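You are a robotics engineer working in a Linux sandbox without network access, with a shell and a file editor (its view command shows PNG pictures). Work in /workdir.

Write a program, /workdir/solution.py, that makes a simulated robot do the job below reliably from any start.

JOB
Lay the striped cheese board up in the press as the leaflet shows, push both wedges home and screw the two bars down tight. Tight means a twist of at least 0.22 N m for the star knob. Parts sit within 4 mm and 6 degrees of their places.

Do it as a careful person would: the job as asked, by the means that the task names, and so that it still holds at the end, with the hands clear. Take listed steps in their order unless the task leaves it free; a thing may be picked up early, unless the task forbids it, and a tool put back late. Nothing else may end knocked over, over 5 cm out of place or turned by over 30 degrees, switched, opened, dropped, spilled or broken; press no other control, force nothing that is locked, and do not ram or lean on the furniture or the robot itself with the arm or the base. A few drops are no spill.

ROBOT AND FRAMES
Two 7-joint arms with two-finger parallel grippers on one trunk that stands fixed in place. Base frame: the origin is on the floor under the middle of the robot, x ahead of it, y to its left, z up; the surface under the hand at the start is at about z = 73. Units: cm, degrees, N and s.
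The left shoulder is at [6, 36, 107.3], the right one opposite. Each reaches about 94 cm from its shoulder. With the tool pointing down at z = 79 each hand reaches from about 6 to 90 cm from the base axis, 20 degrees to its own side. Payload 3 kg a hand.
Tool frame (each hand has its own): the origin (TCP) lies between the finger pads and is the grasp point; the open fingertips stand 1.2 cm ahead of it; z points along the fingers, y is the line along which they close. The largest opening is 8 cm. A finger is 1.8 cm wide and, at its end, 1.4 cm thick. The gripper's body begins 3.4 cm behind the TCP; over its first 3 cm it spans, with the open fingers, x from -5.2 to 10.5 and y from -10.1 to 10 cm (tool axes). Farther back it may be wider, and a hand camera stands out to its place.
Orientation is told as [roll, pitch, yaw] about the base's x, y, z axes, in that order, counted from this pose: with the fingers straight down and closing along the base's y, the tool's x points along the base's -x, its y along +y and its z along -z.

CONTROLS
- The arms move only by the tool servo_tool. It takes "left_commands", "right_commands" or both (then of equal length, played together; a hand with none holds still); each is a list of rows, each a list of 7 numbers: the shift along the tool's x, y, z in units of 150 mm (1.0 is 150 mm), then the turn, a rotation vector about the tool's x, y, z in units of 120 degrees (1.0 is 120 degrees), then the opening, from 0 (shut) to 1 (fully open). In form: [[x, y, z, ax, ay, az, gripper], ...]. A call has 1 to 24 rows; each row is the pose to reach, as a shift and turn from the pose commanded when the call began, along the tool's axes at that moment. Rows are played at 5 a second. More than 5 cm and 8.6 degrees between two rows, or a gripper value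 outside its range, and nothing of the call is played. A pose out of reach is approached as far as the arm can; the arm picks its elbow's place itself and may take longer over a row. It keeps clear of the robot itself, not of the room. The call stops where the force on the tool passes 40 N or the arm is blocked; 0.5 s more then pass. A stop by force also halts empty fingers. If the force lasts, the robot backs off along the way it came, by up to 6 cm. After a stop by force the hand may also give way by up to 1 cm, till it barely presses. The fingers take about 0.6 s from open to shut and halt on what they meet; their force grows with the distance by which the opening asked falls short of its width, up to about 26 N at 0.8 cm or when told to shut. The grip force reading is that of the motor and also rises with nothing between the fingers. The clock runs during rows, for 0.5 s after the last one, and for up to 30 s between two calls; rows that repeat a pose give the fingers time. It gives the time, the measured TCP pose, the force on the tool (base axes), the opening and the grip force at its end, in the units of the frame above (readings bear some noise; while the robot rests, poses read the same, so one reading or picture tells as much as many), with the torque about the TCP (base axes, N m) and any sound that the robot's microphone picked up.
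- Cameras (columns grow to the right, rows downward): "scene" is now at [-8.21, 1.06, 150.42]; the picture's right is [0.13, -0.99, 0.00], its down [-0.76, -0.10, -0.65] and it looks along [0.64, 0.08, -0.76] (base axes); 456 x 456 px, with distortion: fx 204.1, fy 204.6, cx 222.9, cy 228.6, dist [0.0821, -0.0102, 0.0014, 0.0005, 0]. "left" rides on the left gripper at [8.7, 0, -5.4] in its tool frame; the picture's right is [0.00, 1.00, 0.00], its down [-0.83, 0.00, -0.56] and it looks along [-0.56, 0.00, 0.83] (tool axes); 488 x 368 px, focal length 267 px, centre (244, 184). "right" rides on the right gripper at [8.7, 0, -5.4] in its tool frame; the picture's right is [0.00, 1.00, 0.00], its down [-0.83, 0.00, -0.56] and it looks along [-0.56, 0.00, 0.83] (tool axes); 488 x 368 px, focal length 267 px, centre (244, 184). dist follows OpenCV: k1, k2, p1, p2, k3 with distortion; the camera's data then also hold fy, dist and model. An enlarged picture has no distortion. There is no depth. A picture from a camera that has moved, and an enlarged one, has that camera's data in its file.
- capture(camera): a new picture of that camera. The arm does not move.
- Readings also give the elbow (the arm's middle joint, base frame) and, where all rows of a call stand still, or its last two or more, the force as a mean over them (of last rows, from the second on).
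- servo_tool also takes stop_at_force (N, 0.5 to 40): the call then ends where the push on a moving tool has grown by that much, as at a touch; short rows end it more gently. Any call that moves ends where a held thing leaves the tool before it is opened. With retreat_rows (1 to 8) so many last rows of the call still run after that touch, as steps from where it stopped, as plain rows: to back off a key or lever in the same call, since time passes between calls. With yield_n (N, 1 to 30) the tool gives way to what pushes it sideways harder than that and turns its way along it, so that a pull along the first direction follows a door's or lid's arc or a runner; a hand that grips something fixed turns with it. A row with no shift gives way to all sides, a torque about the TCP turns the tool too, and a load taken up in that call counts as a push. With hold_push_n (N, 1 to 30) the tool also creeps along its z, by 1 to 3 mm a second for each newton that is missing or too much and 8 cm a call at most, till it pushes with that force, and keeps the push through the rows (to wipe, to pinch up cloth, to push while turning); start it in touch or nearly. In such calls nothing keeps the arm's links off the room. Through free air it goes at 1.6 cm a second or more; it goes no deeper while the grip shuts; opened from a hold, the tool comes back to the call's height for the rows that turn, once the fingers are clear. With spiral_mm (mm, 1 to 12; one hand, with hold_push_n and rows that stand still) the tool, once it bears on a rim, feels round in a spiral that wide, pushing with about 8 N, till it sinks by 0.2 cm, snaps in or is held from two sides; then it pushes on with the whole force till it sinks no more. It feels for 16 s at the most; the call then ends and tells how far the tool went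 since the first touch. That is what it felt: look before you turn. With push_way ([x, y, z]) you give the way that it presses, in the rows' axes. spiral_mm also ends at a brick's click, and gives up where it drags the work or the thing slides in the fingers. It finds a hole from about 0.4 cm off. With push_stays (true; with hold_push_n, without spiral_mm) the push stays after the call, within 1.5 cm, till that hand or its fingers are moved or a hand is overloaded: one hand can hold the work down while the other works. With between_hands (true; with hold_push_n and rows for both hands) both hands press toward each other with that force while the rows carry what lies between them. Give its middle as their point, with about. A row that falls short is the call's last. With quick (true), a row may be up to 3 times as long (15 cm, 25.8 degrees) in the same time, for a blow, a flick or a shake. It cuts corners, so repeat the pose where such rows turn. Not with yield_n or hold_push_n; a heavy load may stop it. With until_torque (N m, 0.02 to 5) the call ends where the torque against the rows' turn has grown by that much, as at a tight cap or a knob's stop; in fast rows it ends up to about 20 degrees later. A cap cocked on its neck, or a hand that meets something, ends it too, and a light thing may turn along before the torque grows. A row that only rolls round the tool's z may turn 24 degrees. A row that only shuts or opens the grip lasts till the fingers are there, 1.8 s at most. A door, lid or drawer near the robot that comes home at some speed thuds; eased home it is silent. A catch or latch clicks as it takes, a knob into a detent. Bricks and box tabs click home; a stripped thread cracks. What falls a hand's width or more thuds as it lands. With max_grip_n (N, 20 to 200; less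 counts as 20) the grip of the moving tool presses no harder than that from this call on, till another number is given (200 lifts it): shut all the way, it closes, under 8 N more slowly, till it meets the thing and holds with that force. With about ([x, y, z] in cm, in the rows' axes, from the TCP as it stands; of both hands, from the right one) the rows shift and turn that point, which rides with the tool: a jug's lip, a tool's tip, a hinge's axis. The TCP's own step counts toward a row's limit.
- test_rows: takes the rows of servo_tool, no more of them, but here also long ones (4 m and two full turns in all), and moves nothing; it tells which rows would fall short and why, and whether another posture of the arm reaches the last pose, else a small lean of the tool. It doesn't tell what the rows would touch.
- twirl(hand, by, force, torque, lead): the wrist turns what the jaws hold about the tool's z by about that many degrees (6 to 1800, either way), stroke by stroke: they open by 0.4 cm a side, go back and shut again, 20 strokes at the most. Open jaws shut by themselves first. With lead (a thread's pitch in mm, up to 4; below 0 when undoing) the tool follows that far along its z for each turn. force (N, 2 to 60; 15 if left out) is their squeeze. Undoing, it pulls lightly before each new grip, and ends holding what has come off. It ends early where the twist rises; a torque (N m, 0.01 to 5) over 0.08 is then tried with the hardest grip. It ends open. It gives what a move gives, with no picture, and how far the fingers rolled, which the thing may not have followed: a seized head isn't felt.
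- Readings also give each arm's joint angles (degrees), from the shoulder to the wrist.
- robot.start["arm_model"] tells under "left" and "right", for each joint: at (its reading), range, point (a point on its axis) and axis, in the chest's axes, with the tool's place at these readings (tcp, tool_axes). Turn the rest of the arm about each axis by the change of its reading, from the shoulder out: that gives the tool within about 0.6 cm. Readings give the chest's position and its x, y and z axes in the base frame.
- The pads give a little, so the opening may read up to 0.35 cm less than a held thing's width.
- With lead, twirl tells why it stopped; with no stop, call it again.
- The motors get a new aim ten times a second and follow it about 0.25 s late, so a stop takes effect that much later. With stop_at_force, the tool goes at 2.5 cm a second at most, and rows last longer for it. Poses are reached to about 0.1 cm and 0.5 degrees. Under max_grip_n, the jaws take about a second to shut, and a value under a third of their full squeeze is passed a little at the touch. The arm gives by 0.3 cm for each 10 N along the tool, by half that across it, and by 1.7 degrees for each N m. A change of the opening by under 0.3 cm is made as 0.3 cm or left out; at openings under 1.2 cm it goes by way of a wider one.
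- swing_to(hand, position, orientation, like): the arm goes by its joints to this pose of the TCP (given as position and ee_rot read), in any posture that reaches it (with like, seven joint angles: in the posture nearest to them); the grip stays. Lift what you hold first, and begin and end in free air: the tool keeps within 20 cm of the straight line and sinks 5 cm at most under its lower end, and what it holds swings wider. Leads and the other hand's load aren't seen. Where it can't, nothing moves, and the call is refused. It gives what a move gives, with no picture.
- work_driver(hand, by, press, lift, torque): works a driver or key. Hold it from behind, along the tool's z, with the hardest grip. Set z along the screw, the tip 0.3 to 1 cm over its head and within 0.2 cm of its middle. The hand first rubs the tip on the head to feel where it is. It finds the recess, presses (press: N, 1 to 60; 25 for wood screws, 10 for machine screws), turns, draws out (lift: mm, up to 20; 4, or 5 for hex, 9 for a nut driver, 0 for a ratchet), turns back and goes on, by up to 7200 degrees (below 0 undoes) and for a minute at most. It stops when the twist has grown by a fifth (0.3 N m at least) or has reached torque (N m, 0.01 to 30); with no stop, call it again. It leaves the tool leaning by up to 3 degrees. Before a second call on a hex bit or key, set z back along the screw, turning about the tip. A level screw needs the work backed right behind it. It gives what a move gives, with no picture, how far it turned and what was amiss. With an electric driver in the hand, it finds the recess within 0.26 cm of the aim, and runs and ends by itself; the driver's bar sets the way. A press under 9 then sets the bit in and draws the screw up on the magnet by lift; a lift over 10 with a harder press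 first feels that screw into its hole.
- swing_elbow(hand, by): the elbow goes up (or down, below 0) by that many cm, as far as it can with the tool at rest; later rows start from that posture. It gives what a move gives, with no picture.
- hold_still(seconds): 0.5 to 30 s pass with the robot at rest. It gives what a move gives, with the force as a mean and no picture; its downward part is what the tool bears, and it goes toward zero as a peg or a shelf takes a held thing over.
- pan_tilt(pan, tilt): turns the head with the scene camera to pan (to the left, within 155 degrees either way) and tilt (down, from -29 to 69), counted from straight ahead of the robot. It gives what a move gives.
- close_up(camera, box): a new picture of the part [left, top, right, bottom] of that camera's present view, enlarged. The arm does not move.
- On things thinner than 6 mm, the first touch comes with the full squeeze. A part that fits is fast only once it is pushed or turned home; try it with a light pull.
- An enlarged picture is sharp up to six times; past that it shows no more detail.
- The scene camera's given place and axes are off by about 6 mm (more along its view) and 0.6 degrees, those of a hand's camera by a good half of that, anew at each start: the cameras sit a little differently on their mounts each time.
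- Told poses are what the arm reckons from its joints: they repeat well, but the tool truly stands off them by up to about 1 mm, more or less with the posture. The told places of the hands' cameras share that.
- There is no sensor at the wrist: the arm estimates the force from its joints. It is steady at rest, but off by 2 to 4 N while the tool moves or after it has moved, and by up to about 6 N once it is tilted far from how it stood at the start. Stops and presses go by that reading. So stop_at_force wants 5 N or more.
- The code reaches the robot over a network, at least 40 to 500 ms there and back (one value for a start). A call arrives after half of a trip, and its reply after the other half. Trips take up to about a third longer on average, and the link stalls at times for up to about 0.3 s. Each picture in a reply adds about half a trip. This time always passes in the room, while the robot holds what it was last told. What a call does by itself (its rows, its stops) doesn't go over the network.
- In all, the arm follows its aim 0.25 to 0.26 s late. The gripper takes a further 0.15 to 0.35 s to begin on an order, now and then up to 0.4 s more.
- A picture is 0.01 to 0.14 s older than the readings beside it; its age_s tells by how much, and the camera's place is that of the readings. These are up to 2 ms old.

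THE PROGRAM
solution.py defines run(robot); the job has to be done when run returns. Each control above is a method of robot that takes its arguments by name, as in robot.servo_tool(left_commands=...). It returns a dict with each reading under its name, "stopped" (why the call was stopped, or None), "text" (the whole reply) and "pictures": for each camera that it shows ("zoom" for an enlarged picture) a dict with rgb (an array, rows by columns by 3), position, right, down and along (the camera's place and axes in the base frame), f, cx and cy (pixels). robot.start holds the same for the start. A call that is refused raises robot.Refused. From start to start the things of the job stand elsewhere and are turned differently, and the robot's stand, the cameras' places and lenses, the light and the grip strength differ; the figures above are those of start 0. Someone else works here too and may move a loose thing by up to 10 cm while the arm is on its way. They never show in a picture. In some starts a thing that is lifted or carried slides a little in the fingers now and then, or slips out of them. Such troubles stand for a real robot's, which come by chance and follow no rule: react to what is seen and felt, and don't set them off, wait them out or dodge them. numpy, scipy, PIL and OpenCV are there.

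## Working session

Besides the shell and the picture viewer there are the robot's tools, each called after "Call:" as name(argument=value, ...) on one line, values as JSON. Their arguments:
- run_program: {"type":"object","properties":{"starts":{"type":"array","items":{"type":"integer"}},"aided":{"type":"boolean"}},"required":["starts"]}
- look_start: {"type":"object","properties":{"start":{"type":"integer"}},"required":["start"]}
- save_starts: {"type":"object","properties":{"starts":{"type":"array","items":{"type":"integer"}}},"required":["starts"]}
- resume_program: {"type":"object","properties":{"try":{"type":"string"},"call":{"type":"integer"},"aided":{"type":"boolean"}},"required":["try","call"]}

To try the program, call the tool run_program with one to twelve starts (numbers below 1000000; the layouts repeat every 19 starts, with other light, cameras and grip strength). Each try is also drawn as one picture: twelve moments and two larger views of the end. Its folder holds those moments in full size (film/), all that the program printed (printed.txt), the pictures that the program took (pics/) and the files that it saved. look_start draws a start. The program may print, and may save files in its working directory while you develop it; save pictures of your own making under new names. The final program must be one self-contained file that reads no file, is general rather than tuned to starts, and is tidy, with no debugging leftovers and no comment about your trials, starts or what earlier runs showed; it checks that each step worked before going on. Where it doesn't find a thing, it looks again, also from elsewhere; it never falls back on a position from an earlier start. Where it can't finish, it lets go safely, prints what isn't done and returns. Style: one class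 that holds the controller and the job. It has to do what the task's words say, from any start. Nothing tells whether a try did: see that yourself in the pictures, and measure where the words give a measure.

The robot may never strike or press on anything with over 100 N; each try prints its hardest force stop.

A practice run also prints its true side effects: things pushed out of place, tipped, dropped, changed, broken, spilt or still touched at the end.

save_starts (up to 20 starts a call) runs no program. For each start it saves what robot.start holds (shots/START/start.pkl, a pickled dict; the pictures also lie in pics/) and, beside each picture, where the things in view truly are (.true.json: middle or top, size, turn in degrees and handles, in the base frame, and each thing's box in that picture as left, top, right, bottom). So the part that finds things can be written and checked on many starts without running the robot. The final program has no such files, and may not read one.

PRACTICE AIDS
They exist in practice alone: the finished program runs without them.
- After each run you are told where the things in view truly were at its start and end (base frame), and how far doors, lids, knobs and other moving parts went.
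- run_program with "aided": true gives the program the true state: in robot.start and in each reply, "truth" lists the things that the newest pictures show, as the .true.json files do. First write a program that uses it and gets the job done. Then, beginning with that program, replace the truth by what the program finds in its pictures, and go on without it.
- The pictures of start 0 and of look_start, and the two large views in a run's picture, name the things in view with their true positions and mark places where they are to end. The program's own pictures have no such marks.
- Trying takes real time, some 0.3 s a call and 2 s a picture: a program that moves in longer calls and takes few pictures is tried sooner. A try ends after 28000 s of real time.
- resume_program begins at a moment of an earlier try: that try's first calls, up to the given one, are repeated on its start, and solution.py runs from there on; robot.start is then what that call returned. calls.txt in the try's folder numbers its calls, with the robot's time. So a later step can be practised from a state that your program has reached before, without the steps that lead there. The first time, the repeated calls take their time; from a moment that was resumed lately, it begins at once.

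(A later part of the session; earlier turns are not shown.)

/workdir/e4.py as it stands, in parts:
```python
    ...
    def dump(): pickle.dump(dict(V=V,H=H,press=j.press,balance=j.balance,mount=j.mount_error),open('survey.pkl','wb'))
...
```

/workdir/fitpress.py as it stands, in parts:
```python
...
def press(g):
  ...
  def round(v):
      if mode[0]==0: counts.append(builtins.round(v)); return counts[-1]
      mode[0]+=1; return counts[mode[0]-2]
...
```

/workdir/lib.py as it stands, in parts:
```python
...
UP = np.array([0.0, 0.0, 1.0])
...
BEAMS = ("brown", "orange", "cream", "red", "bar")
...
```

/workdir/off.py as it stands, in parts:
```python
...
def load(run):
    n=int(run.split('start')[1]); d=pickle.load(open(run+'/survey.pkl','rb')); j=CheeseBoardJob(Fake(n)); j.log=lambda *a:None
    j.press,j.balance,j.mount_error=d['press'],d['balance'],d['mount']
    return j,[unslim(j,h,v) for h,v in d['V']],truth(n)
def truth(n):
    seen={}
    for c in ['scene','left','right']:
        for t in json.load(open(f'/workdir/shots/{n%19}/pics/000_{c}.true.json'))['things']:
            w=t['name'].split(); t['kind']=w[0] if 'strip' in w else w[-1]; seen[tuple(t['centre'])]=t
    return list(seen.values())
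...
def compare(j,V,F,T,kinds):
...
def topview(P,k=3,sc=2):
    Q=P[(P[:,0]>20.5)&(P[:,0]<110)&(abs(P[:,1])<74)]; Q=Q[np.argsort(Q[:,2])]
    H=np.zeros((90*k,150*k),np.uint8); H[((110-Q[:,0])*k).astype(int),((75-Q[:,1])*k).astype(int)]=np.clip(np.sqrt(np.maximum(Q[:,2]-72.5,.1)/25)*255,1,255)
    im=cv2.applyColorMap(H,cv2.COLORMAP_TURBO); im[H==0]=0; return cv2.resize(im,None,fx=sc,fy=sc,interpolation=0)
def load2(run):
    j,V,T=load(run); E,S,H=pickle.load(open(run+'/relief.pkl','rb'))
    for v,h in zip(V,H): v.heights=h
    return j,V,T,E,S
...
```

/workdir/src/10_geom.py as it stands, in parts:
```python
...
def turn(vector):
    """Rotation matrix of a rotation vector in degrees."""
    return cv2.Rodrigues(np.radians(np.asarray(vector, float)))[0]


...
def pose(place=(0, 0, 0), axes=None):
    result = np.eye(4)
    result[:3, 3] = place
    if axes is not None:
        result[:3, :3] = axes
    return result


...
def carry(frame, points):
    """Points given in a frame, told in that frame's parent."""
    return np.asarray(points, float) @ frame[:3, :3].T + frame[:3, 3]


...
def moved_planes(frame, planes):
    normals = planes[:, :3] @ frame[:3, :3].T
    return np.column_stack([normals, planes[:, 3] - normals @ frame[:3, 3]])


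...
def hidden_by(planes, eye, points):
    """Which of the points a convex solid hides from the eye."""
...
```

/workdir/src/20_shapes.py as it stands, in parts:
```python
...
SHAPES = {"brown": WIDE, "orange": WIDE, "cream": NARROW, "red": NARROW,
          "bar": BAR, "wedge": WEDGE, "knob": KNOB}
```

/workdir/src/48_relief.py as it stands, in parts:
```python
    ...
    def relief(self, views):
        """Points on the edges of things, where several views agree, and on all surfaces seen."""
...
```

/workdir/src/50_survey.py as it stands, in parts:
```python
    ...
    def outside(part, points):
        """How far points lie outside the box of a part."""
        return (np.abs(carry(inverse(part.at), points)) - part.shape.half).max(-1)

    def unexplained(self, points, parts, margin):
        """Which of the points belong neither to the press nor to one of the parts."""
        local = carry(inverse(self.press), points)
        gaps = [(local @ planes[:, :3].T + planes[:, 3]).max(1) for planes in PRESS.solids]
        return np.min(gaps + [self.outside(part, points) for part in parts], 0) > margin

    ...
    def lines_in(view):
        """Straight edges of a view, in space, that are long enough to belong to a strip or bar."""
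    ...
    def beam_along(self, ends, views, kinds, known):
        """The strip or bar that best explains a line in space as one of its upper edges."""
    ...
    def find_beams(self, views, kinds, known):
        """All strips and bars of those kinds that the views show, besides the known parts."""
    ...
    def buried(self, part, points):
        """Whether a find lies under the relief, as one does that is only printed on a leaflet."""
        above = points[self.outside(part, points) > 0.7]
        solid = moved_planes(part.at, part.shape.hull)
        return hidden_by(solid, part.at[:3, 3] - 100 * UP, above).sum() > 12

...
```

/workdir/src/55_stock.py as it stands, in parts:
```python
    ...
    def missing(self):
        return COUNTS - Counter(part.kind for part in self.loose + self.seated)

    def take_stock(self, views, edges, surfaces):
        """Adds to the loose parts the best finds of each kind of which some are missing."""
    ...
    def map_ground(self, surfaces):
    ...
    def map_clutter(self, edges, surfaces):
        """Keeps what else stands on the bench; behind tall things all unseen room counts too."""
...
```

```bash
cd /workdir && cat src/55_stock.py src/60_room.py src/89_dev.py off.py; cat e6.py
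```

```text
    # ---------------------------------------------------------------- keeping track of the bench

    def get_to_know_bench(self):
        """Calibrates both cameras and finds the parts, the bare ground and what is in the way."""
        for hand in SIDE:
            self.rest(hand, self.parking(hand))
        self.press, views = self.spot_press(), []
        for hand in SIDE:
            ring, others = self.circle_press(hand), self.overfly(hand)
            self.calibrate(hand, ring, others)
            views += [self.view_of(view.picture, hand) for view in others]
            self.rest(hand, self.parking(hand))
        edges, surfaces = self.relief(views)
        self.take_stock(views, edges, surfaces)
        self.map_ground(surfaces)
        self.map_clutter(edges, surfaces)

    def missing(self):
        return COUNTS - Counter(part.kind for part in self.loose + self.seated)

    def take_stock(self, views, edges, surfaces):
        """Adds to the loose parts the best finds of each kind of which some are missing."""
        def accept(finds, least):
            rest = edges[self.unexplained(edges, self.loose + self.seated + finds, 0.8)]
            for part in finds:
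                if self.missing()[part.kind] and part.score > least and not self.buried(part, rest):
                    self.loose.append(part)
                    self.log("found", part.kind, part.at[:3, 3], round(bearing(part.at[:3, 0])), round(angle_between(part.at[:3, 2], UP)), part.score)  # DEV

        kinds = [kind for kind in BEAMS if self.missing()[kind]]
        if kinds:
            accept(self.find_beams(views, kinds, self.loose + self.seated), LEAST_SCORE)
        for kind in ("knob", "wedge"):
            finds = []
            for upright, least in ((True, 0.56), (False, LEAST_SCORE)):
                if self.missing()[kind]:
                    known = self.loose + self.seated
                    finds += self.find_small(views, kind, surfaces, known, upright)
                    accept(self.without_doubles(finds, known), least)

    def map_ground(self, surfaces):
        mat = self.press[2, 3] - PRESS_FOOT
        bare = (np.abs(surfaces[:, 2] - (BENCH + mat) / 2) < 1.4) & self.unexplained(
            surfaces, self.loose, 1.5)
        feet = []
        for part in self.loose:
            skin = carry(part.at, part.shape.skin)
            feet.append(skin[skin[:, 2] < min(skin[:, 2].min() + 0.4, mat + 0.5)])
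        self.ground = np.vstack([surfaces[bare]] + feet)
        self.ground_tree = cKDTree(self.ground[:, :2])
        self.far_edge = np.percentile(self.ground[:, 0], 99) - 2

    def map_clutter(self, edges, surfaces):
        """Keeps what else stands on the bench; behind tall things all unseen room counts too."""
        mat = self.press[2, 3] - PRESS_FOOT
        edges = edges[(edges[:, 2] > mat + 0.8) & self.unexplained(edges, self.loose, 1.1)]
        plain = surfaces[(surfaces[:, 2] > mat + 3) & self.unexplained(surfaces, self.loose, 3.5)]
        if len(edges):
            plain = plain[cKDTree(edges).query(plain)[0] > 2.5]
        points = np.vstack([edges, plain])
        points = points[cKDTree(points).query_ball_point(points, 1.6, return_length=True) > 5]
        tall = thinned(points[points[:, 2] > mat + 4.5], 1.5)
        behind = np.vstack([tall + (step, 0, 0) for step in np.arange(1.5, 16, 1.5)])
        points = np.vstack([points, behind[~self.ground_at(behind)[1]]])
        self.clutter = thinned(points[np.argsort(-points[:, 2])], (0.7, 0.7, 1000))

    def ground_at(self, points):
        """The height of the bare bench or mat under each point, and whether it was seen there."""
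        distances, nearest = self.ground_tree.query(points[:, :2], 7)
        return np.median(self.ground[nearest, 2], 1), distances[:, 2] < 2.5

    def search_again(self, kind, near):
        """Surveys the bench anew, from other places each time, till no such part is missing."""
        hands = sorted(SIDE, key=lambda hand: np.linalg.norm(self.shoulder[hand] - near))
        for shift, hand in itertools.product((0, 5), hands):
            self.log("searching", kind, hand, shift)  # DEV
            self.jaws(hand, WIDEST)
            self.travel(hand, self.parking(hand))
            views = self.overfly(hand, shift)
            self.loose = [part for part in self.loose if self.still_there(views, part)]
            self.take_stock(views, *self.relief(views))
            self.clutter = self.clutter[self.unexplained(self.clutter, self.loose, 1.1)]
            doubtful = any(part.kind == kind and part.score < 0.5 for part in self.loose)
            if not self.missing()[kind] and not doubtful:
                return

    def still_there(self, views, part):
        """Whether a known part is where it was, as far as the views can tell."""
        points = carry(part.at, part.shape.points)
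        views = self.best_views(views, points, 7)[::2]
        if not views or np.linalg.norm(views[0].camera[:2, 3] - part.at[:2, 3]) > 28:
            return part.score > 0.5
        others = [other for other in self.loose + self.seated if other is not part]
        return self.polished(views, [part], self.blockers(views, points, others), 1).score > 0.5

    # ---------------------------------------------------------------- keeping clear of things

    def obstacles(self, centre, radius, but=None):
        """Points of all things near a place, each with how wide a berth it needs."""
        parts = [part for part in self.loose + self.seated if part is not but]
        known = np.vstack([carry(self.press, PRESS.skin)]
                          + [carry(part.at, part.shape.skin) for part in parts])
        points = np.vstack([known, self.clutter])
        berths = np.r_[np.full(len(known), 0.25), np.full(len(self.clutter), 0.9)]
        near = np.linalg.norm(points[:, :2] - centre[:2], axis=1) < radius
        return Record(points=points[near], berths=berths[near])

    def headroom(self, tool, opening, obstacles, care=1.0, load=None):
        """How far a hand, with the load that it may hold, could sink before it met something."""
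        shape = hand_shape(round(opening, 1))
        solids = [(planes, 0.5 * (k >= 4)) for k, planes in enumerate(shape.solids)]
        if load:
            solids.append((moved_planes(load.grip, load.part.shape.hull), 0.3))
        body = carry(tool, shape.body)
        return min([np.min(body[:, 2] - self.ground_at(body)[0]) - 0.3] + [
            room_below(moved_planes(tool, planes), obstacles.points,
                       care * (obstacles.berths + extra)) for planes, extra in solids])

    def comfortable(self, hand, tool):
        """Whether an arm takes a pose with its wrist well bent, and inside the bench's far edge."""
        outward = (tool[:3, 3] - self.shoulder[hand]) * (1, 1, 0)
        pointing = 90 - angle_between(outward, tool[:3, 2])
        farthest = carry(tool, hand_shape(0).body)[:, 0].max()
        return (self.spare_reach(hand, tool) > 0 and farthest < self.far_edge
                and pointing < max(np.linalg.norm(outward) - 35, 12))

    def parking(self, hand):
        return self.hand_pose((40, 50 * SIDE[hand], OVERHEAD), 0)

    def park(self, hand):
        if np.linalg.norm((self.parking(hand) - self.tool(hand))[:3, 3]) > 2:
            self.go_over(hand, self.parking(hand))

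    def travel(self, hand, goal):
        """Sends the other hand out of the way, then goes to a pose in free air."""
        self.park(OTHER[hand])
        return self.go_over(hand, goal)

    def go_over(self, hand, goal):
        """Goes up, across at the lowest height that clears everything, and down to a pose."""
        start = self.tool(hand)
        ends = np.array([start[:3, 3], goal[:3, 3]])
        obstacles = self.obstacles(ends.mean(0), np.linalg.norm(ends[1] - ends[0]) / 2 + 28)
        load = self.held if self.held and self.held.hand == hand else None
        opening = max(self.width(hand), self.opening[hand])
        way = self.line(hand, start, goal, 2.5)
        height = max(at[2, 3] + 2 - self.headroom(at, opening, obstacles, 2, load)
                     for at in [start] + way)
        stops = [start] + [raised(at, max(height - at[2, 3], 0)) for at in (start, goal)] + [goal]
        poses = [at for a, b, step in zip(stops, stops[1:], (2.5, 4.0, 2.0))
                 for at in self.line(hand, a, b, step)]
        arrived = self.play(hand, poses + [goal])
        if not arrived: self.log("STOPPED on the way", hand, self.reading["stopped"], self.tool(hand)[:3, 3], self.width(hand))  # DEV
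        return arrived

    def look_from(self, hand, tool, points):
        """An enlarged view of some points, from as near to a pose as the hand can safely get."""
        tool = self.within_reach(hand, tool)
        room = self.headroom(tool, WIDEST, self.obstacles(tool[:3, 3], 20), 2)
        self.opening[hand] = WIDEST
        self.travel(hand, raised(tool, max(2.1 - room, 0)))
        return self.picture(hand, points)

    def touch(self, hand, goal, force=6, step=0.3):
        """Moves gently toward a pose; True if the hand met something on the way."""
        return not self.move(hand, goal, step, stop_at_force=force)

    def let_go(self, hand, by=1.0):
        """Opens a little and draws the fingers out along themselves, then upward."""
        self.jaws(hand, self.width(hand) + by)
        self.held = None
        self.move(hand, raised(self.tool(hand) @ pose((0, 0, -2)), 2.5), 1.0)

    def log(self, *what):  # DEV
        print("%.0f" % self.reading["t"], *[np.round(w, 2) if isinstance(w, (float, np.floating, np.ndarray)) else w for w in what], file=open("log.txt", "a"))  # DEV
import glob,pickle,json,sys,time,os
os.environ['OPENBLAS_NUM_THREADS']='1'
_s=''.join(open(f).read() for f in sorted(glob.glob('/workdir/src/[0-8]*.py'))); open('/workdir/lib.py','w').write(_s)
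exec(compile(_s,'/workdir/lib.py','exec'))
np.set_printoptions(precision=2,suppress=True,linewidth=200)
class Fake:
    def __init__(s,n): s.start=pickle.load(open(f'/workdir/shots/{n%19}/start.pkl','rb'))
    def capture(s,camera): return s.start
def unslim(j,h,d):
    T=d['told']; v=j.view_of(dict(rgb=d['rgb'],position=T[:3,3],right=T[:3,0],down=T[:3,1],along=T[:3,2],f=d['focal'],cx=d['centre'][0]+.5,cy=d['centre'][1]+.5),h); return v
def load(run):
    n=int(run.split('start')[1]); d=pickle.load(open(run+'/survey.pkl','rb')); j=CheeseBoardJob(Fake(n)); j.log=lambda *a:None
    j.press,j.balance,j.mount_error=d['press'],d['balance'],d['mount']
    return j,[unslim(j,h,v) for h,v in d['V']],truth(n)
def truth(n):
    seen={}
    for c in ['scene','left','right']:
        for t in json.load(open(f'/workdir/shots/{n%19}/pics/000_{c}.true.json'))['things']:
            w=t['name'].split(); t['kind']=w[0] if 'strip' in w else w[-1]; seen[tuple(t['centre'])]=t
    return list(seen.values())
def draw(j,v,parts,sc=1):
    im=cv2.resize(np.ascontiguousarray(v.picture['rgb'][...,::-1]),None,fx=sc,fy=sc,interpolation=cv2.INTER_CUBIC)
    for p in parts:
        e=j.visible_edges(v,p.shape,p.at)
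        for u in project(v,carry(p.at,e[:,0])): cv2.circle(im,tuple((((u+.5)*sc-.5)*8).astype(int)),7,(255,255,0),-1,cv2.LINE_AA,3)
    return im
def sheet(ims,cols):
    ims=ims+[ims[0]*0]*(-len(ims)%cols); cv2.imwrite('/workdir/m.png',np.vstack([np.hstack(ims[i:i+cols]) for i in range(0,len(ims),cols)]))
def tint(j,V,p):
    j.colour_fit(j.best_views(V,carry(p.at,p.shape.points),5),p.kind,p.at); return j.last_tint
def compare(j,V,F,T,kinds):
    T=[t for t in T if t['kind'] in kinds]; used=set(); good=[]
    for p in F:
        c=[(np.linalg.norm(p.at[:3,3]-t['centre']),i) for i,t in enumerate(T) if t['kind']==p.kind]; e,i=min(c)
        if e<.4: used.add(i); good.append(p)
        else: print('  EXTRA',p.kind,p.at[:3,3],p.at[:3,0],'%.2f e=%.2f'%(p.score,e))
        if e<.4 and p.shape is not WIDE and abs(angle_between(p.at[:3,2]*(np.sign(p.at[2,2]) if p.kind in BEAMS else 1),UP)-T[i]['tilt'])>6: print('  TILT',p.kind,p.at[:3,3],p.at[:3,2],T[i]['tilt'])
    for i,t in enumerate(T):
        if i not in used: print('  MISSED',t['kind'],t['centre'],t['tilt'])
    print('  ',' '.join('%s %.2f %s'%(k,min(p.score for p in good if p.kind==k),np.mean([tint(j,V,p) for p in good if p.kind==k],0)) for k in kinds if any(p.kind==k for p in good)))
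def topview(P,k=3,sc=2):
    Q=P[(P[:,0]>20.5)&(P[:,0]<110)&(abs(P[:,1])<74)]; Q=Q[np.argsort(Q[:,2])]
    H=np.zeros((90*k,150*k),np.uint8); H[((110-Q[:,0])*k).astype(int),((75-Q[:,1])*k).astype(int)]=np.clip(np.sqrt(np.maximum(Q[:,2]-72.5,.1)/25)*255,1,255)
    im=cv2.applyColorMap(H,cv2.COLORMAP_TURBO); im[H==0]=0; return cv2.resize(im,None,fx=sc,fy=sc,interpolation=0)
def load2(run):
    j,V,T=load(run); E,S,H=pickle.load(open(run+'/relief.pkl','rb'))
    for v,h in zip(V,H): v.heights=h
    return j,V,T,E,S
def pic(f):
    d=json.load(open(f[:-3]+'json')); d['rgb']=cv2.imread(f)[...,::-1]; return d
def rawviews(run):
    n=int(run.split('start')[1]); j=CheeseBoardJob(Fake(n)); j.log=lambda *a:print(*[np.round(w,2) if isinstance(w,(float,np.floating,np.ndarray)) else w for w in a])
    fs=sorted(glob.glob(run+'/pics/*.png')); fs=fs[[i for i,f in enumerate(fs) if 'zoom' in f][0]+1:]; k=21 if int(run.split('/')[1][:3])>=14 else 9
    return j,{h:[j.view_of(pic(f),h) for f in fs if h in f][:8+k] for h in SIDE}

np.set_printoptions(precision=2,suppress=True,linewidth=200)
def run(robot):
    import pickle
    j=CheeseBoardJob(robot); P=[]
    for h in SIDE: j.park(h)
    j.opening['left']=3.2
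    j.rest('right',j.hand_pose((50,-9,103),90,(42,0,0)))
    for yaw in (0,-90,-180,70):
        j.rest('left',j.hand_pose((50,14,99),yaw)); P.append((j.tool('left'),j.width('left'),robot.close_up(camera='right',box=[100,0,388,217])['pictures']['zoom'],robot.capture(camera='right')['pictures']['right']))
    pickle.dump(P,open('hand.pkl','wb'))
```

View /workdir/start0/pics/000_scene.png

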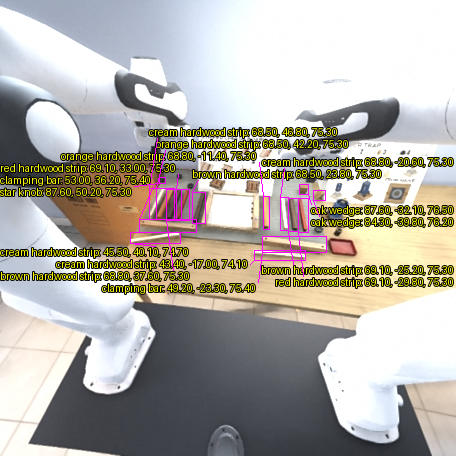

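```bash
cd /workdir && cat e1.py | head -120; cat e2.py | head -90; cat par.sh t5.py
```

```text
np.set_printoptions(precision=2,suppress=True,linewidth=200)
def run(robot):
    j=CheeseBoardJob(robot); H=j.hand_pose; P=np.array([66.35,1.25,76.92])
    def say(h,n):
        r=j.reading; print(n,r['t'],r[h+'_position'],r[h+'_force'],r[h+'_gripper_width'],r[h+'_grip_force'],(r['stopped'] or '')[:60],r.get('sound',''))
    src=[('left',68.5,18.8,-1,2.2),('left',68.5,23.4,-1,1.4),('left',69.1,28,0,1.4),('left',68.5,41.8,-1,1.4),('left',68.5,37.2,-1,2.2),('left',68.8,32.6,1,2.2),
      ('right',68.8,-16.4,1,2.2),('right',68.8,-21,1,1.4),('right',69.1,-34.8,0,1.4),('right',44.2,-16.6,86,1.4),('right',69.1,-30.2,0,2.2)]
    j.move('right',H([45,-45,105],0))
    edge=11.2
    for i,(h,x,y,yaw,w) in enumerate(src):
        if i==6: j.move('left',H([45,45,105],0))
        top=76.4 if x>50 else 75.2; dep=1.7 if i<10 else .7
        j.opening[h]=w+1.0
        j.move(h,H([x,y,86],yaw)); j.settle(h,H([x,y,top+2],yaw)); j.move(h,H([x,y,top-dep+1.22],yaw),.5,stop_at_force=8)
        j.jaws(h,0); say(h,'grip')
        j.move(h,H([x,y,86],yaw),2)
        yy=edge-w/2-(1.9 if i<10 else .25)
        j.move(h,H(P+[0,yy,9],0),3); j.settle(h,H(P+[0,yy,4.5],0)); say(h,'over')
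        j.move(h,H(P+[0,yy,2.2-dep+1.22-.3],0),.25,stop_at_force=5); say(h,'down')
        j.jaws(h,w+.45); j.move(h,H(P+[0,yy,7],0),1.5)
        j.opening[h]=5.2; yw=-90*SIDE[h]; y0=max(yy-w/2-.9-.5,-9.65)
        j.move(h,H(P+[0,y0,6],yw)); j.settle(h,H(P+[0,y0,4],yw)); j.move(h,H(P+[0,y0,1.7],yw),.5,stop_at_force=6); say(h,'beside')
        j.move(h,H(P+[0,edge-w-.9+.3,1.7],yw),.25,stop_at_force=6); say(h,'pushed %.2f'%(P[1]+edge-w-.9))
        j.move(h,H(P+[0,edge-w-1.2,2],yw)); j.move(h,H(P+[0,edge-w-1.2,9],yw),2)
        edge-=w
    h='right'; j.opening[h]=8; j.move(h,H([62,1,98],0)); robot.capture(camera=h)
    for (x,y,yaw),px in (((81.1,-25.3,112),3.3),((84,-38.4,-79),-3.3)):
        j.opening[h]=5.5; g=wrap(yaw-90,180)+90
        j.move(h,H([x-8,y,92],g));j.move(h,H([x,y,88],g)); j.settle(h,H([x,y,81],g)); j.move(h,H([x,y,78.1],g),.5,stop_at_force=8); j.jaws(h,0); say(h,'wedge')
        j.move(h,H([x-3,y,88],g),2); yw=-90+g-yaw
        j.move(h,H([70,y,88],g))
        j.move(h,H(P+[px,-9.75,11],yw)); j.settle(h,H(P+[px,-9.8,7],yw)); robot.capture(camera=h);robot.close_up(camera='scene',box=[250,185,290,225])
        j.move(h,H(P+[px,-9.8,3.5],yw),.25,stop_at_force=8); say(h,'in'); j.jaws(h,4.4); j.move(h,H(P+[px,-9.8,8],yw)); j.jaws(h,0)
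        j.move(h,H(P+[px,-9.7,5.5],yw),.2,stop_at_force=5); say(h,'touch')
        for f in (10,20,30):
            j.play(h,[j.tool(h)]*10,hold_push_n=f); say(h,'push%d'%f)
            r=robot.capture(camera='scene'); print([(t['centre'],t['yaw'],t['tilt']) for t in r['truth'] if 'wedge' in t['name']])
        j.move(h,H(P+[px,-9.7,7],yw));j.move(h,H(P+[px,-9.7,5.5],yw),.2,stop_at_force=5); say(h,'touch')
        j.move(h,H(P+[px,-9.7,14],yw))
    j.opening[h]=8; j.move(h,H([62,1,98],0)); robot.capture(camera=h)

np.set_printoptions(precision=2,suppress=True,linewidth=200)
def run(robot):
    j=CheeseBoardJob(robot); H=j.hand_pose; P=np.array([66.35,1.25,76.92])
    cal={'right':[-0.248,-0.003,0.069,-0.215,-0.198,-0.269],'left':[0.42,-0.297,0.163,-0.1,0.131,-0.255]}
    j.mount_error={h:pose(c[:3],turn(c[3:])) for h,c in cal.items()}
    def say(h,n):
        r=j.reading; print(n,r['t'],r[h+'_position'],r[h+'_ee_rot'][2],r[h+'_force'],r[h+'_ft_torque'],r[h+'_gripper_width'],(r['stopped'] or '')[:90],{k:v for k,v in r.items() if k not in robot.start and not any(w in k for w in ('allow','mean','stopped in'))})
    for h,y,sx in (('right',-28.8,8.22),('left',31.2,-8.22)):
        yw=-90*SIDE[h]; j.opening[h]=4
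        j.move(h,H([53,y,88],yw)); j.settle(h,H([53,y,79],yw)); j.move(h,H([53,y,76.2],yw),.5,stop_at_force=8); j.jaws(h,0); say(h,'bar')
        j.move(h,H([53,y,87],yw),2); j.move(h,H(P+[sx,0,10],yw)); j.settle(h,H(P+[sx,0,7.8],yw)); say(h,'over')
        j.move(h,H(P+[sx,0,3.9],yw),.25,stop_at_force=6); say(h,'down'); j.jaws(h,4); j.move(h,H(P+[sx,0,14],yw))
        j.move(h,H([55,35*SIDE[h],100],0))
    K=knob_shape()
    for h,p,st,yw in (('left',(86,42.5),STUDS[2],0),('left',(89,32),STUDS[3],0)):
        j.opening[h]=8; V=[]
        for dy in (0,-7*SIDE[h]):
            j.move(h,H([p[0]-8,p[1]+dy+7,92],0,[0,-10,0])); V.append(j.picture(h,corners((p[0]-5,p[1]-5,74),(p[0]+5,p[1]+5,77))))
        c=[j.fit(V,K,a,.4,LEVEL) for a in j.hunt(V,K,[pose([*p,75.35],turn([0,0,y])) for y in (0,15,30,45)],(3,3,0),.25,3)]
        at=max(c,key=lambda a:j.support(V,K,a)); print('knob',at[:3,3],turn_of(at),j.support(V,K,at))
        x,y=at[:2,3]; g=wrap(bearing(at[:,0]),60); L=turn([0,0,g])@[0,-22,0]; j.opening[h]=5
        c=np.array([x,y,76.05])
        j.move(h,H(c+[0,0,6],g,L)); j.settle(h,H(c+[0,0,3],g,L)); j.move(h,H(c,g,L),.5,stop_at_force=8); say(h,'at'); j.jaws(h,0); say(h,'knob')
        j.move(h,H(c+[0,0,5],g,L),2); c[0]=70; j.move(h,H(c+[0,0,5],g,L));j.settle(h,H(c+[0,0,1],g,L)); j.move(h,H(c,g,L),.3); j.jaws(h,4.4); j.move(h,H(c+[0,0,.2],g)); j.settle(h,H(c+[0,0,.2],g)); j.jaws(h,0); say(h,'knob')
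        j.move(h,H(c+[0,0,11],g),2); yw=-90*SIDE[h]
        j.move(h,H(P+[*st,11],yw)); j.settle(h,H(P+[*st,7.9],yw)); j.picture(h)
        j.move(h,H(P+[*st,6.5],yw),.15,stop_at_force=5); say(h,'down')
        for k in range(7):
            j.reading=robot.twirl(hand=h,by=720,force=15,torque=.3,lead=1.25); say(h,'twirl'); print(j.reading['stopped'])
            if k==0: j.picture(h)
            if 'rose' in j.reading['text'] or j.reading['stopped']: break
        j.picture(h); extra(j,h,say); j.jaws(h,5); j.move(h,raised(j.tool(h),8)); j.move(h,H([55,35*SIDE[h],100],0))

def extra(j,h,say):
    j.jaws(h,0,max_grip_n=200); say(h,'regrip')
    for t in (.15,.25,.35):
        T=j.tool(h); j.play(h,[T@spin([0,0,k*1.5]) for k in range(1,16)],until_torque=t); say(h,'until %.2f'%t)
#!/bin/bash
# par.sh script runs... : two at a time
s=$1; shift; printf '%s\n' "$@" | xargs -P2 -I{} sh -c "python3 $s {} > {}/out.txt 2>&1"; for r in "$@"; do cat $r/out.txt; done
from off import *
ims=[]
for run in sys.argv[1:]:
    j,V,T=load(run); t=time.time(); E,S=j.relief(V); print(time.time()-t,len(E),len(S)); pickle.dump((E,S,[v.heights.astype(np.float32) for v in V]),open(run+'/relief.pkl','wb'))
    ims.append(topview(E))
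sheet(ims,2)
```

```bash
cd /workdir && cat > t10.py <<'E'
from off import *
for n in range(19):
    T=truth(n)
    print(n,' '.join('%s(%.0f,%.0f,%.1f y%.0f%s)'%(t['kind'][:2],*t['centre'],t['yaw'],' t%.0f'%t['tilt'] if t['tilt']>1 else '') for t in T if t['tilt']>1 or t['kind'] in('wedge','knob') or t['centre'][0]<60))
E
python3 t10.py
```

```text
0 cr(46,40,74.7 y-164 t11) cr(43,-17,74.1 y-179) we(88,-32,76.5 y-4) we(84,-40,76.2 y40 t28) ba(53,36,75.4 y-90) ba(49,-23,75.4 y-93) kn(88,50,75.3 y-138)
1 cr(45,39,74.9 y140 t6) we(94,-26,76.5 y87) we(85,-31,76.5 y-138) ba(46,14,75.1 y72 t9) ba(53,-35,75.4 y173) kn(92,43,75.3 y87)
2 re(45,23,74.8 y-154 t8) or(46,-6,74.9 y-20 t10) we(79,-53,74.2 y-96 t81) we(87,-43,76.5 y108) ba(53,26,75.4 y-90) ba(53,-34,75.4 y-90) kn(83,39,75.3 y72)
3 cr(44,-17,74.1 y-4) we(81,-25,76.5 y112) we(84,-38,76.5 y-79) ba(53,31,75.4 y-90) ba(53,-29,75.4 y-90) kn(94,40,75.3 y-53)
4 or(46,-24,74.1 y4) we(82,-48,76.5 y-123) we(93,-30,76.5 y34) ba(52,25,75.4 y-102) ba(53,-34,75.4 y-90) kn(91,30,75.3 y-96)
5 cr(43,37,74.1 y169) we(94,-26,76.5 y54) we(85,-37,76.5 y-139) ba(53,36,75.4 y-90) ba(53,-24,75.4 y-90) kn(94,33,75.3 y-26)
6 cr(55,30,75.3 y0) we(81,-40,76.5 y23) we(88,-39,76.5 y81) ba(47,17,75.1 y71 t9) ba(53,-29,75.4 y-90) kn(85,45,75.3 y24)
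7 we(86,-30,76.5 y-83) we(93,-27,76.5 y-60) ba(53,36,75.4 y-90) ba(44,-24,75.1 y-136 t5) kn(90,36,75.3 y14)
8 br(46,26,74.1 y-2) re(44,-16,74.1 y5) we(83,-37,76.5 y69) we(84,-23,76.5 y-80) ba(53,36,75.4 y-90) ba(53,-24,75.4 y-90) kn(91,44,75.3 y-86)
9 cr(46,36,74.1 y6) we(84,-23,76.5 y-78) we(85,-31,76.5 y168) ba(53,36,75.4 y-90) ba(43,-16,74.7 y107 t31) kn(83,49,75.3 y-45)
10 we(92,-36,76.5 y-119) we(86,-42,76.5 y12) ba(44,22,74.9 y70 t7) ba(46,-16,74.2 y-87) kn(92,28,75.3 y151)
11 we(87,-36,76.5 y44) we(85,-23,76.5 y-3) ba(47,36,75.2 y113 t9) ba(46,-16,75.0 y-102 t11) kn(92,42,75.3 y98)
12 cr(50,39,75.3 y152) br(55,-27,75.3 y-180) we(85,-29,76.5 y-117) we(93,-27,76.5 y136) ba(43,14,75.0 y-126 t5) ba(43,-19,74.2 y100) kn(92,46,75.3 y158)
13 cr(46,18,73.7 y89 t90) we(83,-45,76.5 y-102) we(86,-32,76.5 y-7) ba(43,12,74.2 y-89) ba(46,-23,74.2 y91) kn(88,40,75.3 y-57)
14 re(44,39,73.7 y158 t90) we(92,-22,76.5 y93) we(86,-30,76.5 y-136) ba(53,36,75.4 y-90) ba(53,-24,75.4 y-90) kn(91,48,75.3 y-8)
15 cr(44,28,74.7 y-159 t8) we(90,-31,76.5 y-99) we(84,-42,76.5 y-140) ba(44,1,74.3 y95 t90) ba(53,-29,75.4 y-90) kn(94,33,75.3 y-147)
16 we(84,-25,76.5 y91) we(80,-34,76.5 y98) ba(49,28,75.4 y-84) ba(47,-9,75.1 y-106 t11) kn(84,46,75.3 y-90)
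17 or(45,-5,74.1 y-9) we(90,-25,76.5 y39) we(80,-29,76.5 y-11) ba(49,41,75.4 y-114) ba(53,-19,75.4 y-90) kn(85,49,75.3 y-106)
18 or(43,3,74.8 y36 t6) we(94,-26,76.5 y-162) we(80,-42,76.5 y58) ba(45,29,75.1 y-55 t6) ba(46,-23,75.0 y76 t10) kn(93,38,75.3 y99)
```

```bash
cd /workdir && cat > t11.py <<'E'
from off import *
for run in sys.argv[1:]:
    j,V,T=load(run); t=time.time(); E,S=j.relief(V); t1=time.time()
    pickle.dump((E,S,[v.heights.astype(np.float32) for v in V]),open(run+'/relief.pkl','wb'))
    j.take_stock(V,E,S); t2=time.time(); j.map_ground(S); j.map_clutter(E,S)
    print(run,'%.0f %.0f %.0f'%(t1-t,t2-t1,time.time()-t2),len(E),len(S),len(j.clutter),j.far_edge,j.missing())
    compare(j,V,[p for p in j.loose if p.kind!='knob'],T,BEAMS+('wedge',))
    print([ (p.at[:3,3].round(1),round(p.score,2)) for p in j.loose if p.kind=='knob'])
    pickle.dump(dict(press=j.press,loose=[(p.kind,p.at,p.score) for p in j.loose],ground=j.ground,far_edge=j.far_edge,clutter=j.clutter),open(run+'/stock.pkl','wb'))
    cv2.imwrite(run+'/clutter.png',np.hstack([topview(np.vstack([j.clutter]+[carry(p.at,p.shape.skin) for p in j.loose])),topview(j.ground)]))
E
time ./par.sh t11.py runs/014_*
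```

```text
runs/014_start19 26 61 0 23406 22416 2312 102.3080592417555 Counter()
  TILT wedge [ 84.2  -39.47  76.12] [-0.21 -0.25  0.94] 28
   brown 0.63 [3.97 0.12 0.13] orange 0.76 [4.18 0.24 0.44] cream 0.68 [ 4.59 -0.01  0.1 ] red 0.78 [4.13 0.54 0.34] bar 0.76 [4.49 0.04 0.2 ] wedge 0.57 [4.31 0.1  0.33]
[(array([92.4, 40.9, 75.2]), np.float64(0.71)), (array([84.2, 32.2, 75.3]), np.float64(0.67)), (array([87.5, 50.2, 75.4]), np.float64(0.67)), (array([ 59.3, -35.9,  75.4]), np.float64(0.65))]
runs/014_start21 25 109 0 22508 21714 2466 101.43903098287477 Counter({'brown': 1})
  TILT bar [ 53.22 -33.73  75.38] [-1.   -0.   -0.08] 0
  MISSED brown [68.5, 13.8, 75.3] 0
   brown 0.58 [3.91 0.12 0.14] orange 0.69 [4.23 0.22 0.4 ] cream 0.65 [ 4.52 -0.01  0.12] red 0.66 [4.07 0.57 0.36] bar 0.72 [4.46 0.05 0.22] wedge 0.72 [4.22 0.12 0.37]
[(array([ 69.1, -46.6,  75.5]), np.float64(0.65)), (array([83.3, 33. , 75.4]), np.float64(0.57)), (array([82.9, 39.3, 75.6]), np.float64(0.55)), (array([89.7, 40.3, 75.5]), np.float64(0.53))]
runs/014_start28 24 66 0 24213 23271 2729 101.71338466067682 Counter({'orange': 1})
  TILT cream [46.42 36.   74.22] [-0.19 -0.02  0.98] 0
  MISSED orange [68.8, -11.4, 75.3] 0
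   brown 0.63 [4.01 0.13 0.17] orange 0.81 [4.1  0.3  0.45] cream 0.63 [ 4.63 -0.01  0.11] red 0.76 [4.17 0.55 0.38] bar 0.66 [4.48 0.06 0.25] wedge 0.74 [4.27 0.12 0.36]
[(array([93.1, 42.5, 75.4]), np.float64(0.78)), (array([94.1, 36.3, 75.4]), np.float64(0.77)), (array([83.3, 49.3, 75.4]), np.float64(0.72)), (array([ 77.9, -35.8,  75.1]), np.float64(0.58))]
runs/014_start32 19 56 0 22607 22405 2217 102.22661413452796 Counter()
  TILT cream [46.14 18.43 73.65] [-0.99 -0.   -0.12] 90
   brown 0.70 [3.99 0.15 0.18] orange 0.82 [4.27 0.27 0.47] cream 0.76 [ 4.58 -0.    0.12] red 0.78 [4.14 0.57 0.39] bar 0.69 [4.61 0.03 0.2 ] wedge 0.81 [4.22 0.12 0.36]
[(array([92.5, 30.6, 75.3]), np.float64(0.79)), (array([89.5, 23.6, 75.3]), np.float64(0.75)), (array([88.3, 39.7, 75.4]), np.float64(0.73)), (array([ 53.5, -35.5,  75.4]), np.float64(0.57))]
runs/014_start33 17 36 0 21643 21372 2197 102.25046768102831 Counter()
   brown 0.64 [3.82 0.12 0.15] orange 0.72 [4.13 0.26 0.45] cream 0.63 [ 4.5  -0.    0.13] red 0.74 [3.92 0.63 0.41] bar 0.80 [4.42 0.06 0.24] wedge 0.74 [4.13 0.14 0.35]
[(array([88.5, 38.7, 75.3]), np.float64(0.76)), (array([ 43.9, -22.3,  74.2]), np.float64(0.75)), (array([91. , 47.6, 75.4]), np.float64(0.72)), (array([84.2, 32.2, 75.4]), np.float64(0.71))]
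runs/014_start34 20 90 0 24793 22794 2289 102.11811684231841 Counter()
  TILT bar [44.19  0.58 74.36] [-0.98 -0.09 -0.15] 90
   brown 0.61 [3.94 0.14 0.19] orange 0.75 [4.15 0.25 0.48] cream 0.65 [ 4.57 -0.01  0.1 ] red 0.74 [4.1  0.56 0.4 ] bar 0.75 [4.51 0.04 0.22] wedge 0.64 [4.2  0.13 0.39]
[(array([93.9, 32.8, 75.3]), np.float64(0.75)), (array([89. , 39.9, 75.2]), np.float64(0.72)), (array([89.6, 25.8, 75.4]), np.float64(0.62)), (array([ 69.1, -42.1,  75.5]), np.float64(0.46))]
real	5m21.478s
user	9m6.712s
sys	0m3.756s
```

```bash
cd /workdir && cat > t12.py <<'E'
from off import *
for run in sys.argv[1:]:
    j,V,T,E,S=load2(run)
    P=[Record(kind=t['kind'],shape=SHAPES[t['kind']],at=pose(t['centre'],turn(UP*t['yaw'])),score=1) for t in T if t['tilt']<1]
    rest=E[j.unexplained(E,P,.8)]
    for p in P:
        above = rest[j.outside(p, rest) > 0.7]
        solid = moved_planes(p.at, p.shape.hull)
        h=hidden_by(solid, p.at[:3, 3] - 100 * UP, above)
        if h.sum()>2: print(p.kind,p.at[:3,3],h.sum(),above[h][:6].round(1).tolist())
E
python3 t12.py runs/014_start21 runs/014_start28; python3 -c "
import cv2,numpy as np
cv2.imwrite('m.png',np.vstack([cv2.imread('runs/014_start%d/clutter.png'%n) for n in (21,28)]))"
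```

```text
(no output)
```

View /workdir/m.png

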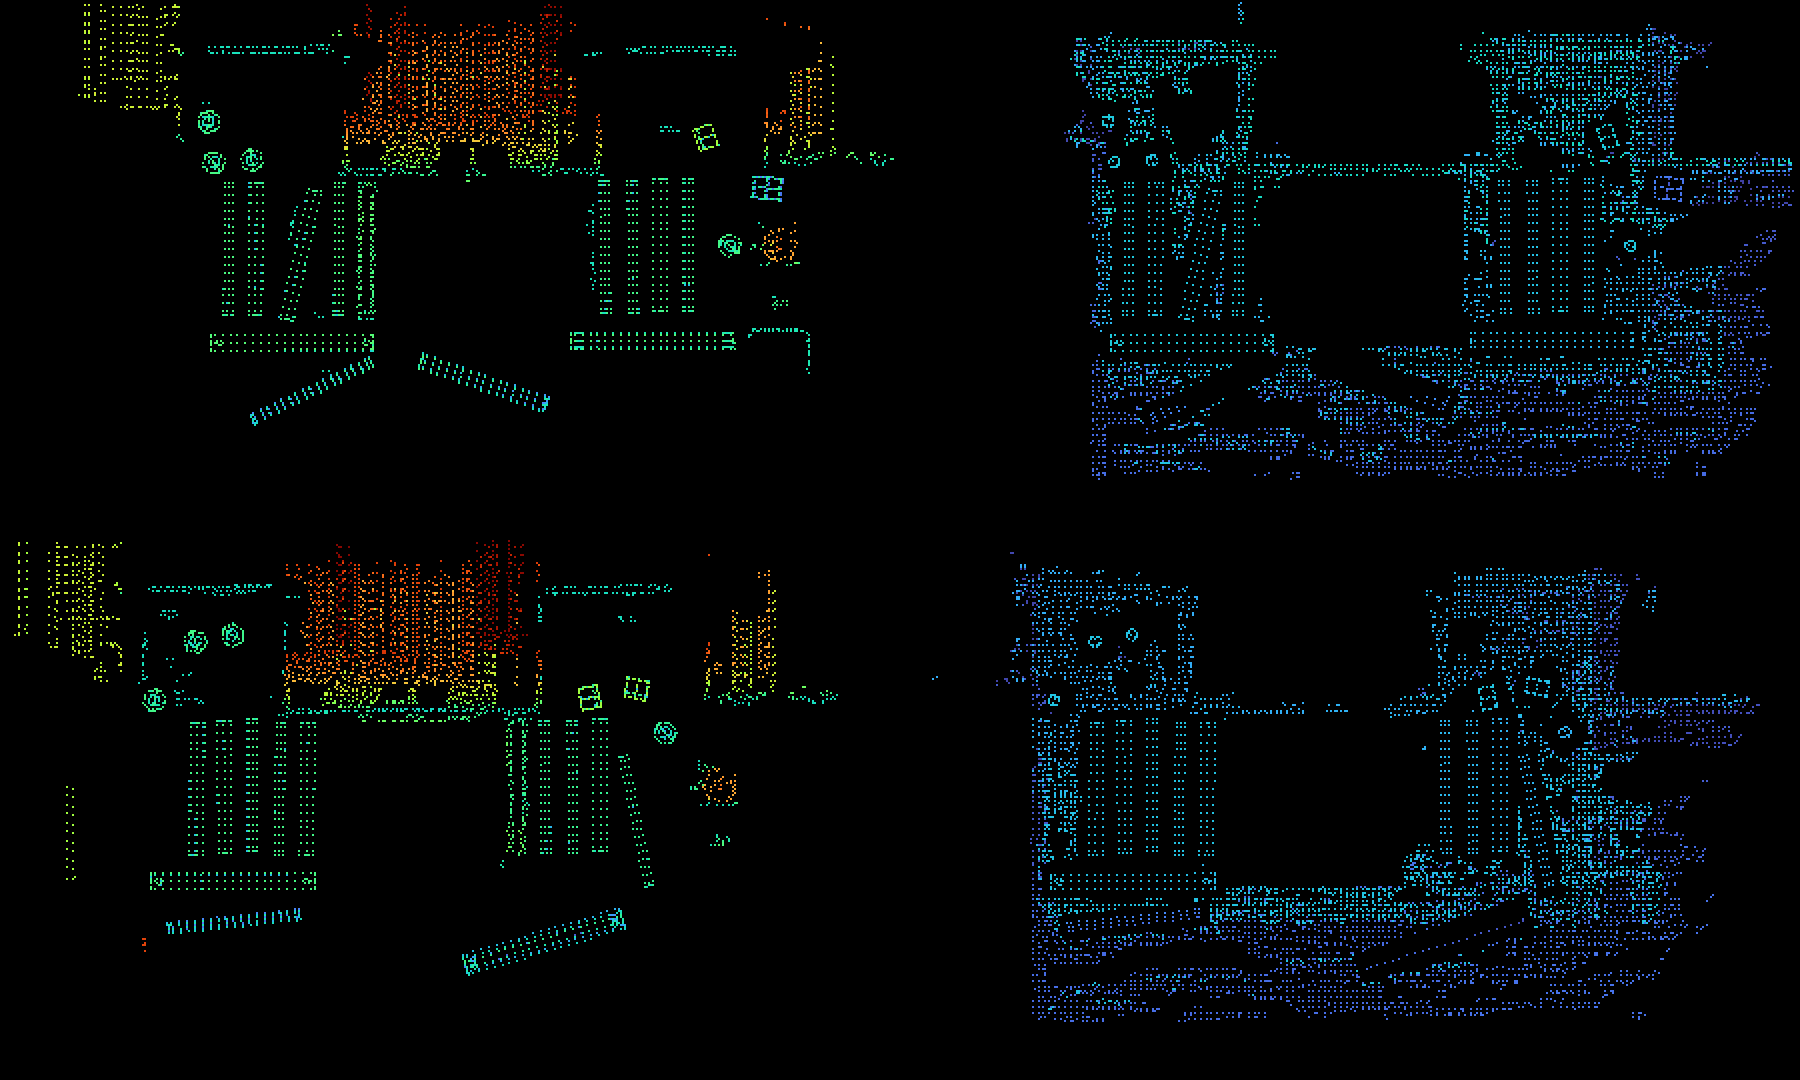

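```bash
cd /workdir && cat > t12.py <<'E'
from off import *
for run,c in (('runs/014_start21',(68.5,13.8)),('runs/014_start28',(68.8,-11.4))):
    j,V,T,E,S=load2(run); print(j.press[:3,3])
    L=[e for v in V[::2] for e in j.lines_in(v) if abs(e[:,1].mean()-c[1])<2 and abs(e[:,0].mean()-c[0])<12]
    for e in sorted(L, key=lambda ends: -np.linalg.norm(ends[1] - ends[0]))[:6]:
        p=j.beam_along(e,V,BEAMS,[]); print(e.ravel(),p and (p.kind,p.at[:3,3],round(p.score,2)))
E
python3 t12.py
```

```text
[66.3  -3.63 76.94]
[56.31 12.79 76.28 78.63 12.75 76.28] ('brown', array([68.54, 13.92, 75.4 ]), np.float64(0.56))
[78.36 15.02 76.28 56.32 14.89 76.28] ('brown', array([68.54, 13.92, 75.4 ]), np.float64(0.56))
[56.1  12.94 76.24 77.93 12.92 76.24] ('brown', array([68.54, 13.92, 75.4 ]), np.float64(0.56))
[56.92 12.86 76.61 78.54 12.82 76.61] ('brown', array([68.54, 13.9 , 75.37]), np.float64(0.6))
[58.25 12.7  76.29 78.86 12.65 76.29] ('brown', array([68.54, 13.9 , 75.37]), np.float64(0.6))
[55.85 12.89 76.56 76.35 12.83 76.56] ('brown', array([68.54, 13.92, 75.4 ]), np.float64(0.56))
[66.24  6.36 76.74]
[ 56.74 -12.42  74.71  80.78 -12.67  76.92] ('orange', array([ 68.8 , -11.21,  75.13]), np.float64(0.71))
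[ 79.57  -9.94  75.56  55.97 -10.28  75.56] ('orange', array([ 68.84, -11.2 ,  75.1 ]), np.float64(0.74))
[ 56.06 -12.62  75.57  79.56 -12.29  75.57] ('orange', array([ 68.8 , -11.21,  75.13]), np.float64(0.71))
[ 57.02 -12.66  75.56  79.62 -12.42  75.56] ('orange', array([ 68.8 , -11.21,  75.13]), np.float64(0.71))
[ 78.63  -9.95  76.36  56.19 -10.23  76.36] ('orange', array([ 68.84, -11.2 ,  75.1 ]), np.float64(0.74))
[ 78.87 -10.05  76.37  56.45 -10.37  76.37] ('orange', array([ 68.84, -11.2 ,  75.1 ]), np.float64(0.74))
```

```bash
cd /workdir && cat > t12.py <<'E'
from off import *
for run,c in (('runs/014_start28',(68.8,-11.4)),):
    j,V,T,E,S=load2(run); print(j.press[:3,3])
    ba=j.beam_along
    def f(e,*a):
        p=ba(e,*a)
        if abs(e[:,1].mean()-c[1])<3: print(e.ravel(),p and (p.kind,p.at[:3,3],round(p.score,2)))
        return p
    j.beam_along=f
    F=j.find_beams(V,BEAMS,[]); rest=E[j.unexplained(E,F,.8)]
    for p in F: print(p.kind,p.at[:3,3],p.score,j.buried(p,rest))
E
python3 t12.py
```

```text
[66.24  6.36 76.74]
[ 56.74 -12.42  74.71  80.78 -12.67  76.92] ('orange', array([ 68.8 , -11.21,  75.13]), np.float64(0.71))
[ 56.42 -12.07  77.4   78.07 -11.76  77.4 ] ('orange', array([ 68.81, -11.21,  75.13]), np.float64(0.75))
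[ 37.37  -3.06  75.69  43.49 -23.14  75.22] ('bar', array([ 43.06, -15.64,  74.53]), np.float64(0.66))
[ 47.72 -20.07  74.32  47.72  -0.13  74.32] ('cream', array([49.44, -7.94, 73.3 ]), 0)
[ 41.26 -18.41  76.08  37.91  -6.06  74.05] None
[ 80.19  -9.85  76.97  68.85 -10.02  76.97] ('orange', array([ 68.76, -11.25,  75.12]), np.float64(0.68))
[71.4  -9.5  77.3  60.53 -9.65 77.34] ('orange', array([ 68.76, -11.04,  76.57]), np.float64(0.34))
[58.87 -9.32 76.41 69.72 -9.26 76.15] ('orange', array([ 68.7 , -10.86,  76.29]), np.float64(0.35))
[ 69.41 -12.18  76.97  79.57 -12.05  76.97] ('orange', array([ 68.8 , -11.24,  75.1 ]), np.float64(0.64))
[79.18 -9.79 76.97 69.04 -9.93 76.97] ('orange', array([ 68.77, -11.31,  75.42]), np.float64(0.63))
[ 80.96  -5.68  75.78  81.35 -14.64  75.08] ('cream', array([82.7 , -2.91, 74.5 ]), np.float64(0.27))
[ 66.   -14.14  76.42  57.63 -14.4   76.18] ('cream', array([ 68.49, -13.77,  76.28]), np.float64(0.3))
[ 82.61  -6.94  75.04  82.64 -14.49  75.06] ('cream', array([83.22, -4.35, 74.15]), 0)
[ 59.05 -13.99  76.28  65.76 -14.07  75.65] ('cream', array([ 68.46, -13.59,  74.52]), np.float64(0.26))
[72.24 -9.57 77.31 65.87 -9.68 77.31] ('orange', array([ 68.91, -11.19,  75.06]), np.float64(0.28))
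[ 71.6  -13.95  76.34  77.85 -14.22  76.34] ('cream', array([ 68.67, -15.17,  76.07]), np.float64(0.25))
[ 82.78  -7.57  75.03  82.69 -13.66  75.03] ('cream', array([81.93, -4.27, 73.43]), 0)
[ 40.81 -16.24  74.31  39.12 -10.58  74.31] None
[62.56 -9.71 77.62 56.74 -9.75 77.62] ('orange', array([ 68.84, -11.2 ,  75.  ]), np.float64(0.72))
[100.62 -14.37  75.03 100.63  -8.69  75.03] ('cream', array([102.28, -21.17,  75.09]), np.float64(0.17))
[ 74.25 -12.25  76.97  79.58 -12.14  76.97] ('orange', array([ 68.82, -11.06,  75.06]), np.float64(0.25))
[73.46 -9.26 76.1  78.54 -8.95 76.1 ] None
bar [53.04 36.15 75.41] 0.8352999442385383 False
orange [68.54 42.22 75.34] 0.8110257078601906 False
red [69.1  32.97 75.35] 0.7917336799272146 False
cream [68.54 28.38 75.35] 0.7697581383586013 False
red [ 63.13 -31.05  75.05] 0.7656873838138235 False
cream [46.42 36.   74.23] 0.7653513333845561 False
orange [ 68.81 -11.21  75.13] 0.7517150413856228 True
brown [68.82 37.59 75.35] 0.7089519841235321 False
brown [68.47 23.77 75.35] 0.6926860557865087 False
bar [ 43.06 -15.64  74.53] 0.6612100940191027 False
cream [ 68.79 -15.86  75.13] 0.6455344769862612 False
brown [ 69.09 -25.06  75.08] 0.6271973893589304 False
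cream [ 68.73 -20.45  75.12] 0.6250005952427918 False
cream [83.15 16.39 74.26] 0.3763967212062847 True
cream [66.04 16.19 77.79] 0.3643575425188658 False
```

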